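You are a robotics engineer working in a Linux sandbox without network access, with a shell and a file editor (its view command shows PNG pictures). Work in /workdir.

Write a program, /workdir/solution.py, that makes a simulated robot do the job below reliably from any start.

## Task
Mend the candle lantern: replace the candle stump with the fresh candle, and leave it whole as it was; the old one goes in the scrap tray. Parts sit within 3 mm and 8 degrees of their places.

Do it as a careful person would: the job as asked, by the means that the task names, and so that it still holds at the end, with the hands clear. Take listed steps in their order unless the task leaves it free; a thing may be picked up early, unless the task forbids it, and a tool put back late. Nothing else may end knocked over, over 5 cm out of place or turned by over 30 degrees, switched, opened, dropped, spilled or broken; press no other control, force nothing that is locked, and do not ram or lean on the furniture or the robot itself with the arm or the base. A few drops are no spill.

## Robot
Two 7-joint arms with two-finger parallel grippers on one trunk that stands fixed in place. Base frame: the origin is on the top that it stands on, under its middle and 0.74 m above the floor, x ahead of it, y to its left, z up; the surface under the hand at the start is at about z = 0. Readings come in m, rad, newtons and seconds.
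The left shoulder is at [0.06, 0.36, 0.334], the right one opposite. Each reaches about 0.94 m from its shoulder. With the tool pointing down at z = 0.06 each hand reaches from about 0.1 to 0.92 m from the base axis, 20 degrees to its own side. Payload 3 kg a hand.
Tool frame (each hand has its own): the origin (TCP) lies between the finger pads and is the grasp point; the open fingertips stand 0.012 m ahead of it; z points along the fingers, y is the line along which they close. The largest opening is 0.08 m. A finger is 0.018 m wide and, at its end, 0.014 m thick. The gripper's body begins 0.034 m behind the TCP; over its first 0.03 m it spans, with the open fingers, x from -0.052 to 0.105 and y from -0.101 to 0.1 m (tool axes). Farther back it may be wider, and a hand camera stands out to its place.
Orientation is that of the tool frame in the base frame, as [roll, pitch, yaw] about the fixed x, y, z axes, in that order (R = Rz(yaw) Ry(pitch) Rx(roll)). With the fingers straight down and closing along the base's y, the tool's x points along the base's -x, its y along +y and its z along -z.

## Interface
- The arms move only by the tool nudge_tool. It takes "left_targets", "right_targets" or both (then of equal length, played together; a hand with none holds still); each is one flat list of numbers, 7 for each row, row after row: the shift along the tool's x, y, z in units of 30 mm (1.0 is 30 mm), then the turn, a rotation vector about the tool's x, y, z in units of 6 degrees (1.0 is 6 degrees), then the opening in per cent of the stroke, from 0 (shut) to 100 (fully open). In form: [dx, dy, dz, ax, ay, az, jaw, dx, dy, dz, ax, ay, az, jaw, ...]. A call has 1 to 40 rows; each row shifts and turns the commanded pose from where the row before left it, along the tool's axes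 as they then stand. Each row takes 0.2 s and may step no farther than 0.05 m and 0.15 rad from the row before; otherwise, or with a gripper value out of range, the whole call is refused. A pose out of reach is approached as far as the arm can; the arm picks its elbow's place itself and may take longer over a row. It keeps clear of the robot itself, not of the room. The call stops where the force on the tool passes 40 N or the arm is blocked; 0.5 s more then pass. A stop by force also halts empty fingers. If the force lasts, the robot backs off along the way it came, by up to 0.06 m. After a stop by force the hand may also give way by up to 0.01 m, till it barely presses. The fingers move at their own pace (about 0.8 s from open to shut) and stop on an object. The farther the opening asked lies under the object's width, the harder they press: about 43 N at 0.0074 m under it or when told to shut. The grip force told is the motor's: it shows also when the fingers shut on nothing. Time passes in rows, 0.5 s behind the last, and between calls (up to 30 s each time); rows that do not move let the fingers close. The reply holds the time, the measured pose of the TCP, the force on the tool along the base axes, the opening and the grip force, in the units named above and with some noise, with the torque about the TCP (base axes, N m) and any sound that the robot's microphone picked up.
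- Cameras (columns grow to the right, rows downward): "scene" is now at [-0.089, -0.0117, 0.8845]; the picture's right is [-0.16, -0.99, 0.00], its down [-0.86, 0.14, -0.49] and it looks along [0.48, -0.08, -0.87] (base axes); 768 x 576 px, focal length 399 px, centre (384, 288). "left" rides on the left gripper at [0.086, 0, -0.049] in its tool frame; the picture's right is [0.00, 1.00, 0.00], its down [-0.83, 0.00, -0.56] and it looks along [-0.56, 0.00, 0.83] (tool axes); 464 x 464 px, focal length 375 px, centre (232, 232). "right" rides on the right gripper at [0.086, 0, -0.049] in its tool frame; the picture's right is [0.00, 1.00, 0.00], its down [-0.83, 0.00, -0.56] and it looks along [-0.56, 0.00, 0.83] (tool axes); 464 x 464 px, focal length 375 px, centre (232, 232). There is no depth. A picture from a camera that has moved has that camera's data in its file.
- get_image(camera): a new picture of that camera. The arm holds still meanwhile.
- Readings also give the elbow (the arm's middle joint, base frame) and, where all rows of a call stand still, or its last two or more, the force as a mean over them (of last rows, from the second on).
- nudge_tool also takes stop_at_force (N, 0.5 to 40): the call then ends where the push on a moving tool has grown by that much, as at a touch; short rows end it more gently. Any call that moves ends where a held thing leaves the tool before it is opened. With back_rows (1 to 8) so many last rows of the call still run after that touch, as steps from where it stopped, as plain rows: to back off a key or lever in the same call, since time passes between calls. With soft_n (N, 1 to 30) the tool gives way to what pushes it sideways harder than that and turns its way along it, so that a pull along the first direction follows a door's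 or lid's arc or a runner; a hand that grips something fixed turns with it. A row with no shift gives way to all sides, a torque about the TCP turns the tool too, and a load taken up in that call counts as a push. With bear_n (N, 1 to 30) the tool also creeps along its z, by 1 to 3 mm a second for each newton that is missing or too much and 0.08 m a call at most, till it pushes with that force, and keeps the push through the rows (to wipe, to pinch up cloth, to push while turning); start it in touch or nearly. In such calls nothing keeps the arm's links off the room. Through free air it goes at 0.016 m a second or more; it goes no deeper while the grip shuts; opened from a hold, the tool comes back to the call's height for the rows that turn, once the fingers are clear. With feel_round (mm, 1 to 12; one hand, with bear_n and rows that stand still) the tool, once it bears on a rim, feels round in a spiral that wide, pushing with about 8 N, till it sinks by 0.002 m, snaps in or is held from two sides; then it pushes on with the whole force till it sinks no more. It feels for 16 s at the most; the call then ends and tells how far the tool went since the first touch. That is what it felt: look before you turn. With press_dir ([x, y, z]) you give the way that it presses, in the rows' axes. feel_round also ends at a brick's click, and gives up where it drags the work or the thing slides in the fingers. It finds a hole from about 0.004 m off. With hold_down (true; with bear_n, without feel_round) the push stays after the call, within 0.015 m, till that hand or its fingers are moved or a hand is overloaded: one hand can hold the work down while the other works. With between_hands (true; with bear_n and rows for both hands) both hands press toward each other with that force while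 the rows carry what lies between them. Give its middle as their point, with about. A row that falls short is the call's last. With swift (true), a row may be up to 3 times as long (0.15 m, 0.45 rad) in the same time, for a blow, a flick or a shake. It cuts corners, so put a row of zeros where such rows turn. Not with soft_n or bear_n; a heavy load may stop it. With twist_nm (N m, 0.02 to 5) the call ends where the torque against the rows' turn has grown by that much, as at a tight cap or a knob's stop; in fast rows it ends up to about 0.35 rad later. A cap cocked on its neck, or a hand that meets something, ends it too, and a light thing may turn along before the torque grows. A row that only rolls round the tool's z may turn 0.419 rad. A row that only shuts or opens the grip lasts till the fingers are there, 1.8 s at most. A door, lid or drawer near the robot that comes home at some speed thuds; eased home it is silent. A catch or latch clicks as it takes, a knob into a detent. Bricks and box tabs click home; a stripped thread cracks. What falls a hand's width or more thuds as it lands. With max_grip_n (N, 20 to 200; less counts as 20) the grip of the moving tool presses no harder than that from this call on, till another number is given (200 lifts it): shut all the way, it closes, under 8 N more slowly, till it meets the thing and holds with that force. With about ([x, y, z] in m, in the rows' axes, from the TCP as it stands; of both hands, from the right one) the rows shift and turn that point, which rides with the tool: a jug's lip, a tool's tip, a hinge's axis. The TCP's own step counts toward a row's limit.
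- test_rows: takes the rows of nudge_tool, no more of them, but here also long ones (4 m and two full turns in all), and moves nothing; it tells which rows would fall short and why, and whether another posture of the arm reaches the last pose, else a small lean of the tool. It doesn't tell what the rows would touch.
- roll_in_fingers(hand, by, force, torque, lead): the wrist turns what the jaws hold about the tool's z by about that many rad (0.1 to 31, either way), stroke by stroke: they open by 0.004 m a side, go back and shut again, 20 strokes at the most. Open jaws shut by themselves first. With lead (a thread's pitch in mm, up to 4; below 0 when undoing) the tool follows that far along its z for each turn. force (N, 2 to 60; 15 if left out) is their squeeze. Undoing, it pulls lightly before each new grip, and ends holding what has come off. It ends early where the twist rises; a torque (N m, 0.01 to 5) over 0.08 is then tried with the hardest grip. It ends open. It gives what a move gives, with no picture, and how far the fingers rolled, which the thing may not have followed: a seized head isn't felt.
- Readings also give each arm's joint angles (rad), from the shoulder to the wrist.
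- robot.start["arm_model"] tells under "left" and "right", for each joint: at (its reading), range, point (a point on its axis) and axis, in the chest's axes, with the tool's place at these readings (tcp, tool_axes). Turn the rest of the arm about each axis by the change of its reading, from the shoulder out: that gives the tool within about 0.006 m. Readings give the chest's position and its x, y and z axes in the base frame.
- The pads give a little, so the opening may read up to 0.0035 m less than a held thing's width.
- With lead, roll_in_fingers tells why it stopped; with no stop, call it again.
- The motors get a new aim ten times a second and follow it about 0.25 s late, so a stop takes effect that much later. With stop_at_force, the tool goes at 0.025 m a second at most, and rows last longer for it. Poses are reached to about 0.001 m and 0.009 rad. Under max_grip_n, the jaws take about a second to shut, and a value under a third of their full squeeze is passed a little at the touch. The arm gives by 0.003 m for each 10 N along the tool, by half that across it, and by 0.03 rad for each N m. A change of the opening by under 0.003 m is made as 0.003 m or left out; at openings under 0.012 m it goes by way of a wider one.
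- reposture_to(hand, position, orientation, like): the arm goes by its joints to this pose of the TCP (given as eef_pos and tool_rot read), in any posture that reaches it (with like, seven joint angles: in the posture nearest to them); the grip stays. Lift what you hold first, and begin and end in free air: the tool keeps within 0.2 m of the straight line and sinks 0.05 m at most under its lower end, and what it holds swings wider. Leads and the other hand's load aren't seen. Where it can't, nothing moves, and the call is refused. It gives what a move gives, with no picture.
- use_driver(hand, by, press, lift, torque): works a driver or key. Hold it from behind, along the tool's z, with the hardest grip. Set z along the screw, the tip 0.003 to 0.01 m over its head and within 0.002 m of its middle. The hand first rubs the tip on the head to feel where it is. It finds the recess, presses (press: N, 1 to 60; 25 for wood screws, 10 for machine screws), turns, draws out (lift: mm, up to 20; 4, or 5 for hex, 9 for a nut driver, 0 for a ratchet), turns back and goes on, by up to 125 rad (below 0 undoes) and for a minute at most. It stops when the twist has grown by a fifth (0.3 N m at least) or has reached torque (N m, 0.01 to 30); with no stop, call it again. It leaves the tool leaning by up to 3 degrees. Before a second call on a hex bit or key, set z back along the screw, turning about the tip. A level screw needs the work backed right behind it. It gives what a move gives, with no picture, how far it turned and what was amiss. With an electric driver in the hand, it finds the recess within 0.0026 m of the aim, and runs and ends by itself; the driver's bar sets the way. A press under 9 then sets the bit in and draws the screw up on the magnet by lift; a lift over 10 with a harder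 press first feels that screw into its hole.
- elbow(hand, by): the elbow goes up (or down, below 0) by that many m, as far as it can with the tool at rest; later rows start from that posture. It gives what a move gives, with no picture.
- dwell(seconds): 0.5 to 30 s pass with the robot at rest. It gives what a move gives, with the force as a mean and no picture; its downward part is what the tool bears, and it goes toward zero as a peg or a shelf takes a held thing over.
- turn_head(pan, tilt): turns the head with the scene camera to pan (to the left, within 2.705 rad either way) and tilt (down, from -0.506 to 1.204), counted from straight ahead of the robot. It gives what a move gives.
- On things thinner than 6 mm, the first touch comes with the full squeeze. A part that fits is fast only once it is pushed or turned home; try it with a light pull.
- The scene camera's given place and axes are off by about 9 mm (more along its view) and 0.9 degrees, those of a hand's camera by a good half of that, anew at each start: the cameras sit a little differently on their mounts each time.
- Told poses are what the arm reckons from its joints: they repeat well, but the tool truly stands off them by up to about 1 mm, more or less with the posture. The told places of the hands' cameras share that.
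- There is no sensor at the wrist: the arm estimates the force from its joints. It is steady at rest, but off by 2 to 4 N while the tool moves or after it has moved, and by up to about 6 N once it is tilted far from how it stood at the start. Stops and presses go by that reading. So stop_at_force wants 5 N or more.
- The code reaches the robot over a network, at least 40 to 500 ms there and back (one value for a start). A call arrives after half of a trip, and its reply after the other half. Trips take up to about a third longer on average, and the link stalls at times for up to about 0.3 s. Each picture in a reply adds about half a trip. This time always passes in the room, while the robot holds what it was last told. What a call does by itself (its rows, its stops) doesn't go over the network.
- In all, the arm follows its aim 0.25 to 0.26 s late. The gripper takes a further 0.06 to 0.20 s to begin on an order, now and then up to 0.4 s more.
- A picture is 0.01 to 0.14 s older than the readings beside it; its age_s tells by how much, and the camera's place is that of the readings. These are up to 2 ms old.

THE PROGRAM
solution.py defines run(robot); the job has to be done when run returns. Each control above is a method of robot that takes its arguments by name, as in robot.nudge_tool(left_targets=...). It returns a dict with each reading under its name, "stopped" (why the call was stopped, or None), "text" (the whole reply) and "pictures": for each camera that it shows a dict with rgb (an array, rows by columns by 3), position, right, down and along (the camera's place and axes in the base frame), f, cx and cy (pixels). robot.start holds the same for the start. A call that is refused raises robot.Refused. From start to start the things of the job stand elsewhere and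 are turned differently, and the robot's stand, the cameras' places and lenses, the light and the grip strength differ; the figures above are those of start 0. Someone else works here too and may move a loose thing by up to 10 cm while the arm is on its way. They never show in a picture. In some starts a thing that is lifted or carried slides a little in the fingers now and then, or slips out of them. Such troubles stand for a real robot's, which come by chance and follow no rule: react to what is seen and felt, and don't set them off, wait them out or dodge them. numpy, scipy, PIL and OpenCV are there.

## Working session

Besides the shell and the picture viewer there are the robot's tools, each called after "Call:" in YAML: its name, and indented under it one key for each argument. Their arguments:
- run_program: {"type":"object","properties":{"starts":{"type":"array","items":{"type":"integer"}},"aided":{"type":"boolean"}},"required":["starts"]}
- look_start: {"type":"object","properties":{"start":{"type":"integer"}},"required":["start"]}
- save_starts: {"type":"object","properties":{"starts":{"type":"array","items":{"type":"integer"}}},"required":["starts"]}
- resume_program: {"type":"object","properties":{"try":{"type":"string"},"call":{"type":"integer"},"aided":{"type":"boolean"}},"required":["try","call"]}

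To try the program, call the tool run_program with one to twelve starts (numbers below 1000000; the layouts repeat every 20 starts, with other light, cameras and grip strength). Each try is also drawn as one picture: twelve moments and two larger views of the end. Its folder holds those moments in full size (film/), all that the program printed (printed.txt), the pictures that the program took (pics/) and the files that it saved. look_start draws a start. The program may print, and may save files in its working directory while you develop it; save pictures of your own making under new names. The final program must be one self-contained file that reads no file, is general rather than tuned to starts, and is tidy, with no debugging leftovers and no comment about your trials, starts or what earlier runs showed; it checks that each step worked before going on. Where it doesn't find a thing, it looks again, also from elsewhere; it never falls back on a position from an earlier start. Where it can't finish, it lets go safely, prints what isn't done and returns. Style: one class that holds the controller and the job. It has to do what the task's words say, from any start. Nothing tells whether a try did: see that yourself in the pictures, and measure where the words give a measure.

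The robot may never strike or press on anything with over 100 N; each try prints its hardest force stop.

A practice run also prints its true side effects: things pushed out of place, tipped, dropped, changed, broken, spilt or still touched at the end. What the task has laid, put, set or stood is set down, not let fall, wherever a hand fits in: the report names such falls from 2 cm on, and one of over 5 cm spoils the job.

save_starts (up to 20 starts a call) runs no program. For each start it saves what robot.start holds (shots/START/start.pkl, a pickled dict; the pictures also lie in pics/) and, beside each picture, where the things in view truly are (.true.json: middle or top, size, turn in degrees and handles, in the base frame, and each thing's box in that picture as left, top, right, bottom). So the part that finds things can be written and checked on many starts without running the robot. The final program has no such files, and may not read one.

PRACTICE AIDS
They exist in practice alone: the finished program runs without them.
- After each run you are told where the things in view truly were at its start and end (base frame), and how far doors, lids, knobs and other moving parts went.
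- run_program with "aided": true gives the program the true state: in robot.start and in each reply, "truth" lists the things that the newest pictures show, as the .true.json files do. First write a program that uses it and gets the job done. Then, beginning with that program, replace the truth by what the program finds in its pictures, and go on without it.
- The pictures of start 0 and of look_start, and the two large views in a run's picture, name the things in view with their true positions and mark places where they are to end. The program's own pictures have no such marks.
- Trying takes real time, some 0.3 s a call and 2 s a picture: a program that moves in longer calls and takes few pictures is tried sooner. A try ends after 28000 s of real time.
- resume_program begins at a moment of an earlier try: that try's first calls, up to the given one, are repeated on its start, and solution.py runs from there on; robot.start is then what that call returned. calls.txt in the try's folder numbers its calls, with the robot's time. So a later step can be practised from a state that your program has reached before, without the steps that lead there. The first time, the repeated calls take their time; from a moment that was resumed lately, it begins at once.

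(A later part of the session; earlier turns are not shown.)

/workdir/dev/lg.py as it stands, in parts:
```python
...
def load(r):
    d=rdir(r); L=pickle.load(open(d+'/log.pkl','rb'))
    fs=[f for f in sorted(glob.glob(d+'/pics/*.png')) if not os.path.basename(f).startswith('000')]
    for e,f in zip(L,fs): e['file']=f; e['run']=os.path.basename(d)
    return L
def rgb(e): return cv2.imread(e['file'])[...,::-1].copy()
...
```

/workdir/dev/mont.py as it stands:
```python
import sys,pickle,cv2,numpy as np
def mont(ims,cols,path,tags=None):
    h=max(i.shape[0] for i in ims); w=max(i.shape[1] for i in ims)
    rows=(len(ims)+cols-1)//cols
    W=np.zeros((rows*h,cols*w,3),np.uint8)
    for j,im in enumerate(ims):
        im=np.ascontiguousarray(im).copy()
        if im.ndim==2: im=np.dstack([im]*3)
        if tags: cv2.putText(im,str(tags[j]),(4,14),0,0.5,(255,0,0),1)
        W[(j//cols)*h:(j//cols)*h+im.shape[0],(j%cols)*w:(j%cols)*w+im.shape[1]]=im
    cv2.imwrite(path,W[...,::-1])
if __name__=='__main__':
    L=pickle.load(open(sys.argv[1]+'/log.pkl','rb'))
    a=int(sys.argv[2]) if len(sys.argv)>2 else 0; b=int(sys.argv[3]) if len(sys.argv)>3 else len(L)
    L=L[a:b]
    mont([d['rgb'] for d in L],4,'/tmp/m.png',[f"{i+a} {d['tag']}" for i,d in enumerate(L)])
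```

```bash
cd /workdir && for s in 2 5; do echo "#### $s"; grep -v '^\.\.\.' runs/010_start$s/printed.txt | grep -v 'spot .* True \[0\.[5-9][0-9]*\] ' | cut -c1-190 | head -58; done
```

```text
#### 2
   survey {'foot': (array([394.9,  86.9]), 'err [  0.9 -20.1  -0.5] yaw 7.0 tilt 0.0/0'), 'candle': (array([219. , 211.8]), 'err [ -1.  -17.2  -0. ] yaw 2.0 tilt 0.0/0'), 'tray': (array([ 31
== cap -> table call 9 t=27.2 real 25
   mount left [ 2.7  0.2  1.3 -5.3  7.3 -3. ] worst 0.6913820490285845 ['err [ 0.7 -0.5 -0.5] yaw 7.0 tilt 0.0/0', 'err [ 0.6 -0.7  0. ] yaw 7.0 tilt 0.0/0']
   [34] picked cap left gap 0.015 [ -0.3   0.  -48.2] q [-0.1 -0.4  0.7  2.6  0.3  0.9 -0.1]
   [36] held cap [0.6] d=[ 1.2 -0.   2.6] err [-0.7  0.2  2.2] yaw 7.2 tilt 6.9/0 gap 0.015
   [37] !!! TRUE SLIDE cap [ -1.5   0.2 -22. ] -> [ -0.9  -0.3 -22.2] yaw 0 tilt 0 7 hand [224.1  57.4 252.9] gap 0.015
   [39] held cap [0.6] d=[ 0.2 -0.  -0.3] err [-0.4  0.6  1.8] yaw 7.0 tilt 1.2/7 gap 0.015
   [45] touch 4.3 at [224.3  57.   45.6] xy off [0.3 0.4]
== chimney -> table call 49 t=98.8 real 45
   [54] ['pick', 'pick'] spot foot True [0.48] err [ 0.5  0.6 -0.5] yaw 7.0 tilt 0.0/0 z=0.241
   [61] picked chimney left gap 0.054 [   1.     0.  -156.8] q [ 0.1 -0.2  0.5  2.6  0.1  0.6 -0.8]
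   [63] held chimney [0.39, 0.35, 0.36, 0.38, 0.34] d=[ 7.7  0.  -1.9] err [-0.2 -1.1 -1.6] yaw 7.0 tilt 3.9/0 gap 0.054
   [64] !!! TRUE SLIDE chimney [  1.7   0.3 -69.8] -> [  1.3  -0.  -69.5] yaw 0 tilt 0 4 hand [401.9 398.  244.4] gap 0.054
   [66] held chimney [0.17, 0.25, 0.21, 0.24, 0.2] d=[0. 0. 0.] err [-0.3 -0.6 -2.8] yaw 6.9 tilt 0.2/4 gap 0.054
   [71] touch 0.8 at [400.5 397.6 158.9] xy off [ 0.5 -0.1]
   [75] ['is_set'] spot chimney True [0.3, 0.47, 0.21, 0.07, 0.15] err [-0.3  0.5 -0.5] yaw 9.9 tilt 0.0/0 z=0.245
== stump -> tray call 75 t=130.8 real 58
   [83] ['pick', 'pick'] spot foot True [0.45, 0.45, 0.34, 0.19, 0.3] err [ 1.   0.8 -0.5] yaw 4.4 tilt 0.0/0 z=0.043
   [85] !!! TRUE MOVE stump [394. 107.  45.] -> [394. 107.  45.] yaw 3 tilt 0 0 hand [394.8 108.3  43.2] gap 0.0572
   [86] picked stump left gap 0.0572 [  0.6   0.  -27.2] q [ 0.2  0.3  0.4  2.6 -0.4  0.3 -0.7]
   [88] held stump [0.58] d=[ 0.9  0.  -2.5] err [-1.2 -0.9 -2.7] yaw 0.9 tilt 3.8/0 gap 0.0572
   [89] !!! TRUE SLIDE stump [ 1.9 -0.6  2. ] -> [ 1.5 -0.5  2.1] yaw -1 tilt 0 4 hand [ 315.4 -210.1  230.8] gap 0.0572
   [91] held stump [0.54] d=[ 0.  -0.   0.1] err [-1.7 -0.4 -1.8] yaw 0.8 tilt 0.9/4 gap 0.0572
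   [96] touch -1.5 at [ 314.9 -210.1   33.4] xy off [-0.6 -0.4]
== candle -> foot call 100 t=166.1 real 71
   mount right [ 4.6  1.3 11.4 -2.3 -8.6 36.4] worst 0.7910692484723205 ['err [-0.7  0.4 -0. ] yaw -2.7 tilt 0.0/0']
   [132] picked candle right gap 0.05 [ -0.3   0.  -37.9] q [ 1.3  0.6  0.1  2.  -0.1  0.6 -0.6]
   [134] held candle [0.45, 0.36, 0.4, 0.41, 0.37] d=[-0.6  0.   2.4] err [ 0.4 10.6  0.6] yaw -1.8 tilt 20.8/0 gap 0.05
   [135] !!! TRUE SLIDE candle [-0.2 -0.1 -6.2] -> [-1.2 -0.5 -6.2] yaw -1 tilt 0 21 hand [392.3  93.1 114.2] gap 0.05
   [137] held candle [0.22, 0.31, 0.38, 0.21, 0.3] d=[1.4 0.  2.8] err [2.2 8.3 7.1] yaw -1.1 tilt 3.5/21 gap 0.05
   [138] !!! TRUE SLIDE candle [-0.5  0.3 -5.8] -> [-0.8 -0.4 -5.9] yaw 0 tilt 21 18 hand [392.4  96.1  62.9] gap 0.05
   [143] touch 14.7 at [392.7  94.5  47.1] xy off [1.  1.1]
   [150] held candle [0.26, 0.24, 0.27, 0.22, 0.38] d=[-6.6  0.   3.8] err [-0.7 -2.8  8.1] yaw -0.9 tilt 8.0/19 gap 0.0498
   [150] ['recheck', 'place'] spot foot True [0.48] err [ 1.2 -2.8 -0.5] yaw -6.8 tilt 0.0/0 z=0.064
   [151] !!! TRUE SLIDE candle [-0.5 -0.  -6. ] -> [-0.9  0.  -5.9] yaw -1 tilt 19 10 hand [394.  102.9  59. ] gap 0.0498
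   [156] touch 13.9 at [395.6 105.4  45.6] xy off [-0.3  0.4]
   [160] held candle [0.38, 0.19, 0.18, 0.09, 0.15] d=[0. 0. 0.] err [-0.7 -2.   8.4] yaw -0.1 tilt 0.3/9 gap 0.0498
   [160] ['recheck', 'place'] spot foot True [0.41, 0.42, 0.29, 0.33, 0.4] err [-1.4 -2.6 -0.5] yaw -2.7 tilt 0.0/0 z=0.062
   [166] touch 13.3 at [395.8 105.6  45.6] xy off [-0.5  0.4]
   [170] held candle [0.38, 0.57, 0.1, 0.06, 0.07] d=[-5.5  0.   0.1] err [-0.8 -1.2  6.7] yaw 0.2 tilt 10.2/9 gap 0.0498
   [170] ['recheck', 'place'] spot foot True [0.37, 0.37, 0.35, 0.36, 0.34] err [-2.5 -2.4 -0.5] yaw -2.7 tilt 0.0/0 z=0.062
   [171] !!! TRUE SLIDE candle [-0.6 -0.6 -5.6] -> [-1.1  0.2 -5.8] yaw 1 tilt 9 17 hand [392.1 103.1  63.8] gap 0.0498
   [172] !!! TRUE SLIDE candle [-1.1  0.2 -5.8] -> [-1.3 -0.4 -5.2] yaw 0 tilt 17 14 hand [391.5 105.5  63.3] gap 0.0498
   [175] !!! TRUE SLIDE candle [-1.8  0.2 -5.3] -> [-1.5 -0.3 -5.4] yaw 0 tilt 13 10 hand [391.7 107.6  61.6] gap 0.0498
   [176] touch 14.4 at [390.7 105.8  47.1] xy off [1.1 1.9]
   [180] held candle [0.1, 0.45, 0.32, 0.44, 0.47] d=[ 7.5  0.  -3.2] err [ 1.8 11.2  5.9] yaw 0.4 tilt 8.3/10 gap 0.0498
   [180] ['recheck', 'place'] spot foot True [0.44, 0.45, 0.26, 0.43, 0.37] err [ 0.5  9.7 -0.5] yaw 43.8 tilt 0.0/0 z=0.063
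candle to foot: the foot has moved by 0.012 m
   [184] !!! TRUE SLIDE candle [-1.6 -0.2 -5.5] -> [-0.7  0.  -5.3] yaw 0 tilt 10 18 hand [391.7  95.1 106. ] gap 0.0498
   [185] held candle [0.31, 0.33, 0.3, 0.35, 0.28] d=[-5.6  0.  -4.4] err [0.8 0.1 0.4] yaw -0.6 tilt 13.8/18 gap 0.0498
   [186] !!! TRUE SLIDE candle [-2.2  0.8 -5.6] -> [-1.2 -0.4 -5. ] yaw 0 tilt 18 5 hand [391.6 102.  106.2] gap 0.0498
   [188] held candle [0.05, 0.33, 0.32, 0.44, 0.34] d=[12.8 -0.  11.5] err [ 1.1  6.2 13.7] yaw -0.2 tilt 5.0/5 gap 0.0498
   [188] ['recheck', 'place'] spot foot True [0.26, 0.38, 0.32, 0.35, 0.23] err [-1.2 -3.1 -0.5] yaw -1.2 tilt 0.0/0 z=0.069
   [189] !!! TRUE SLIDE candle [-1.2  0.  -5.1] -> [-1.7 -0.4 -5.1] yaw 0 tilt 5 1 hand [392.7  98.8  58.3] gap 0.0498
   [193] !!! TRUE SLIDE candle [-1.2 -0.1 -5. ] -> [-0.7 -0.2 -3.2] yaw 0 tilt 0 4 hand [393.8  97.2  55.3] gap 0.0498
   [194] touch 14.1 at [392.9  96.9  40.1] xy off [0.4 0.5]
   [198] held candle [0.0, 0.06, 0.04, 0.03, 0.06] d=[0. 0. 0.] err [ 1.   6.5 11. ] yaw -0.2 tilt 0.0/4 gap 0.0498
   [198] ['recheck', 'place'] spot foot True [0.39, 0.39, 0.43, 0.16, 0.28] err [ 2.1 23.8 -0.5] yaw -1.2 tilt 0.0/0 z=0.056
#### 5
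   survey {'foot': (array([309.1,  31.3]), 'err [21.1 -5.7 -0.5] yaw 8.0 tilt 0.0/0'), 'candle': (array([277.3, 255.5]), 'err [ 9.3 -7.5 -0. ] yaw 0.1 tilt 0.0/0'), 'tray': (array([ 272. , -
== cap -> table call 8 t=23.8 real 23
   [17] ['overview', 'sight'] spot foot True [0.1, 0.51, 0.55, 0.23, 0.23] err [21.1 -5.6 -0.5] yaw 8.0 tilt 0.0/0 z=0.740
cap to table: the cap isn't where it was
   [27] ['overview', 'sight'] spot foot True [0.1, 0.49, 0.55, 0.23, 0.21] err [21.1 -5.7 -0.5] yaw 8.0 tilt 0.0/0 z=0.739
cap to table: the cap isn't where it was
   mount left [ 1.2 -0.5 -2.5 -8.2 -1.3  6.9] worst 0.744466390886926 ['err [ 0.   1.1 -0.5] yaw 8.0 tilt 0.0/0', 'err [0.1 0.5 0. ] yaw 8.0 tilt 0.0/0']
   [52] picked cap left gap 0.0151 [  0.    0.  -48.8] q [ 0.2 -0.5  0.8  2.6  0.4  0.9 -1.5]
   [54] held cap [0.6] d=[0.7 0.  0.2] err [-0.2 -0.6  0.2] yaw 8.0 tilt 0.3/0 gap 0.0151
   [56] t=147.4 STOP stopped in row 16 (left hand): the held thing left the tool; the commanded pose is now the z 0.0643 gap 0.0
   [56] !!! TRUE SLIDE cap [  0.4   0.2 -22.9] -> [ -4.8  -2.8 -38.3] yaw -7 tilt 0 0 hand [420.  287.1  64.3] gap 0.0
cap to table: the cap slipped out of the fingers
   [69] picked cap left gap 0.0151 [ -0.5   0.  -48.6] q [-0.3  0.1  0.4  2.8 -0.3  0.2 -2. ]
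   [71] held cap [0.67] d=[-0.8 -0.   1.4] err [-0.1 -0.   1.6] yaw 13.9 tilt 0.6/0 gap 0.0151
   [73] t=168.2 STOP stopped in row 2 (left hand): the held thing left the tool; the commanded pose is now the  z 0.0642 gap 0.0
   [73] !!! TRUE SLIDE cap [ -1.6  -0.1 -22.5] -> [ -3.9   2.1 -38.2] yaw 3 tilt 1 0 hand [418.5 285.4  64.2] gap 0.0
cap to table: the cap slipped out of the fingers
   [86] picked cap left gap 0.0151 [  0.2   0.  -48.2] q [-0.8  0.2  0.8  2.8 -0.7  0.3 -0.1]
   [88] held cap [0.66] d=[-0.7  0.   0.6] err [-0.  -0.8  0.6] yaw 11.0 tilt 0.6/0 gap 0.0151
   [91] held cap [0.58] d=[-0.1  0.   0.4] err [ 0.1 -0.1  1.5] yaw 10.9 tilt 0.8/1 gap 0.0151
   [94] touch 1.5 at [420.3 285.3  47.2] xy off [ 0.4 -0.6]
== chimney -> table call 98 t=194.8 real 71
   [104] ['pick', 'pick'] spot foot True [0.47] err [ 0.1  1.  -0.5] yaw 8.0 tilt 0.0/0 z=0.241
   [110] picked chimney left gap 0.0534 [  -0.1    0.  -157.1] q [ 0.9 -0.2  0.1  2.7  0.   0.6 -0.6]
   [112] held chimney [0.49, 0.49, 0.52, 0.5, 0.49] d=[ 9.7 -0.   2.6] err [-0.1  1.9  1.8] yaw 10.0 tilt 6.3/0 gap 0.0528
   [113] !!! TRUE SLIDE chimney [  2.2   0.4 -69.3] -> [  2.6  -0.2 -70.1] yaw 0 tilt 0 7 hand [579.  279.9 247. ] gap 0.0528
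   [116] held chimney [0.54] d=[-0.9 -0.  -2.2] err [0.3 0.5 0.3] yaw 10.1 tilt 1.8/6 gap 0.0528
   [119] touch 3.6 at [578.4 283.9 156.9] xy off [ 0.5 -0. ]
   [123] ['is_set'] spot chimney True [0.44, 0.41, 0.39, 0.42, 0.33] err [ -0.1 -67.6  -0.5] yaw 10.0 tilt 0.0/0 z=0.245
chimney to table: the chimney has moved by 0.061 m
   [126] ['look_round', 'find'] spot chimney True [0.12, 0.44, 0.44, 0.16, 0.3] err [ 0.   1.8 -0.5] yaw 10.0 tilt 0.0/0 z=0.320
   [129] ['pick', 'pick'] spot chimney False [0.3, 0.32, 0.2, 0.28, 0.28] err [ 0.   1.8 -0.5] yaw 10.0 tilt 0.0/0 z=0.225
chimney to table: lost sight of the chimney
   [132] ['look_round', 'find'] spot chimney False [0.34, 0.3, 0.23, 0.14, 0.17] err [ 0.   1.8 -0.5] yaw 10.0 tilt 0.0/0 z=0.320
   [137] ['pick', 'pick'] spot chimney False [0.35, 0.33, 0.14, 0.21, 0.26] err [ 1.9 -1.1 -0.5] yaw 10.0 tilt 0.0/0 z=0.225
chimney to table: lost sight of the chimney
   [140] ['look_round', 'find'] spot chimney False [0.32, 0.28, 0.18, 0.29, 0.15] err [ 1.9 -1.1 -0.5] yaw 10.0 tilt 0.0/0 z=0.320
   [145] ['pick', 'pick'] spot chimney True [0.34, 0.38, 0.17, 0.13, 0.28] err [-1.3 -3.7 -0.5] yaw 10.0 tilt 0.0/0 z=0.225
   [148] ['pick', 'pick'] spot chimney True [0.47] err [-0.8 -1.7 -0.5] yaw 10.0 tilt 0.0/0 z=0.157
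   [152] picked chimney left gap 0.0531 [  -0.3    0.  -156.8] q [ 0.5  0.2 -0.4  2.3  0.1  0.7 -1.5]
   [154] held chimney [0.46, 0.52, 0.52, 0.52, 0.51] d=[3.9 0.  1.1] err [-0.3 -0.2  0.8] yaw 10.0 tilt 4.0/0 gap 0.0531
   [155] !!! TRUE SLIDE chimney [ -2.4   0.3 -69.2] -> [ -2.3   0.6 -69.7] yaw 0 tilt 0 4 hand [578.5 280.3 187.4] gap 0.0531
   [157] held chimney [0.49, 0.43, 0.46, 0.5, 0.46] d=[-0.1  0.  -1.7] err [-0.2  0.1 -0.3] yaw 10.0 tilt 0.2/4 gap 0.0531
   [162] touch 2.8 at [578.8 279.9 157.2] xy off [ 0.7 -0.3]
   [166] ['is_set'] spot chimney True [0.36, 0.51, 0.38, 0.35, 0.25] err [ 0.7 -0.2 -0.5] yaw 11.0 tilt 0.0/0 z=0.244
== stump -> tray call 166 t=272.6 real 104
   [174] ['pick', 'pick'] spot foot True [0.36, 0.36, 0.3, 0.22, 0.22] err [ 0.4  1.6 -0.5] yaw 5.8 tilt 0.0/0 z=0.043
   [176] !!! TRUE MOVE stump [288.  37.  45.] -> [288.  37.  45.] yaw 3 tilt 0 0 hand [288.   38.8  43.3] gap 0.0577
   [177] picked stump left gap 0.0574 [  0.2   0.  -27.3] q [ 1.   0.2 -0.   2.7 -0.   0.2 -0.7]
   [178] !!! TRUE SLIDE stump [ 2.3 -0.   1.5] -> [2.5 0.2 0. ] yaw 2 tilt 0 3 hand [ 251.3 -248.1  231. ] gap 0.0571
   [179] held stump [0.63] d=[-0.3  0.  -0.8] err [0.7 0.3 0.8] yaw 0.2 tilt 3.7/3 gap 0.0571
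   [182] held stump [0.68] d=[0.1 0.  0.5] err [1.3 0.4 1.2] yaw 0.2 tilt 0.3/1 gap 0.0571
   [185] touch 1.5 at [ 260.7 -259.8   31.6] xy off [ 0.5 -0.2]
== candle -> foot call 189 t=304.9 real 115
   mount right [  1.1  -0.3  -6.   -0.8 -18.6  25.6] worst 1.0402223037613996 ['err [ 0.4 -0.2  0. ] yaw -1.8 tilt 0.0/0']
   [215] ['pick', 'pick'] spot candle True [0.49] err [-0.6  1.  -0. ] yaw -1.8 tilt 0.0/0 z=0.037
   [220] picked candle right gap 0.0502 [ -0.   0. -38.] q [ 1.2  0.7  0.   1.8 -0.   0.7 -1. ]
   [221] t=382.0 STOP stopped in row 5 (right hand): the held thing left the tool; the commanded pose is now the z 0.1141 gap 0.0403
```

```bash
cd /workdir && grep -v '^\.\.\.' runs/010_start5/printed.txt | sed -n '/picked candle/,$p' | cut -c1-190 | head -24; cat > /tmp/v1.py <<'E'
import sys; sys.path.insert(0,'/workdir/dev')
from lg import *
ims=[];lab=[]
for r in ('010_start1','010_start3','010_start6','010_start5'):
    L=[e for e in load('/workdir/runs/'+r) if e['cam']!='scene'][:4]
    for e in L: ims.append(rgb(e)); lab.append(f"{r} {e['n']} {e['cam']}")
mont(ims,4,'/tmp/m.png',lab)
E
python3 /tmp/v1.py
```

```text
   [220] picked candle right gap 0.0502 [ -0.   0. -38.] q [ 1.2  0.7  0.   1.8 -0.   0.7 -1. ]
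   [221] t=382.0 STOP stopped in row 5 (right hand): the held thing left the tool; the commanded pose is now the z 0.1141 gap 0.0403
   [221] !!! TRUE SLIDE candle [-1.5 -0.7 -6.3] -> [ 39.9  -2.4 -82.4] yaw -12 tilt 0 0 hand [280.2 209.8 114.1] gap 0.0403
candle to foot: the candle slipped out of the fingers
   [224] ['look_round', 'find'] spot candle True [0.19, 0.71, 0.66, 0.65, 0.61] err [ 2.9 -0.7 -0. ] yaw -1.5 tilt 0.0/0 z=0.320
   [227] ['pick', 'pick'] spot candle True [0.8] err [ 1.4  0.5 -0. ] yaw -1.9 tilt 0.0/0 z=0.114
   [230] ['pick', 'pick'] spot candle True [0.57] err [1.6 1.7 0. ] yaw -1.9 tilt 0.0/0 z=0.038
   [232] !!! TRUE MOVE candle [262. 246.  32.] -> [264. 247.  32.] yaw -1 tilt 0 0 hand [263.7 247.1  37.8] gap 0.0502
   [233] picked candle right gap 0.0499 [  0.6   0.  -37.8] q [ 1.3  0.7 -0.   1.8  0.   0.6 -0.6]
   [234] !!! TRUE SLIDE candle [ -0.3   0.7 -26.6] -> [ -0.8   0.4 -31.7] yaw 0 tilt 0 0 hand [288.5  37.8 113.7] gap 0.0499
   [235] held candle [0.08, 0.34, 0.33, 0.23, 0.27] d=[0. 0. 0.] err [ 0.5  1.4 25.9] yaw 0.3 tilt 0.3/0 gap 0.0499
   [235] ['recheck', 'place'] spot foot True [0.62] err [-1.5 -1.  -0.5] yaw -1.2 tilt 0.0/0 z=0.114
   [237] !!! TRUE SLIDE candle [ -0.   -0.4 -31.8] -> [ -2.7   0.2 -30.2] yaw 0 tilt 0 5 hand [288.5  38.4  80.2] gap 0.0499
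   [238] t=404.2 STOP stopped in row 1 (right hand): the force on the tool passed its limit at 44 N (the reading z 0.0769 gap 0.0496
   [238] !!! TRUE SLIDE candle [ -2.7   0.2 -30.2] -> [ -3.   -0.1 -25.9] yaw 0 tilt 5 5 hand [288.3  38.8  76.9] gap 0.0496
candle to foot: the right hand was stopped on its way
   [241] ['look_round'] spot foot True [0.79] err [-0.  -1.6 -0.5] yaw -1.8 tilt 0.0/0 z=0.319
   [243] held candle [0.61] d=[-3.3  0.  -2.5] err [ 0.6  0.6 18.2] yaw 0.3 tilt 0.4/6 gap 0.0499
   [243] ['recheck', 'place'] spot foot True [0.46] err [-1.5 -1.7 -0.5] yaw 1.7 tilt 0.0/0 z=0.114
   [245] t=412.5 STOP stopped in row 4 (right hand): the force on the tool passed its limit at 40 N (the reading z 0.0811 gap 0.0499
candle to foot: the right hand was stopped on its way
   [248] ['look_round'] spot foot True [0.77] err [-0.4 -1.9 -0.5] yaw -1.9 tilt 0.0/0 z=0.320
   [250] held candle [0.6] d=[-0.3 -0.  -5.8] err [ 0.6  0.2 12.7] yaw -0.1 tilt 0.3/5 gap 0.0499
   [250] ['recheck', 'place'] spot foot True [0.49] err [-1.3 -1.  -0.5] yaw 4.3 tilt 0.0/0 z=0.116
```

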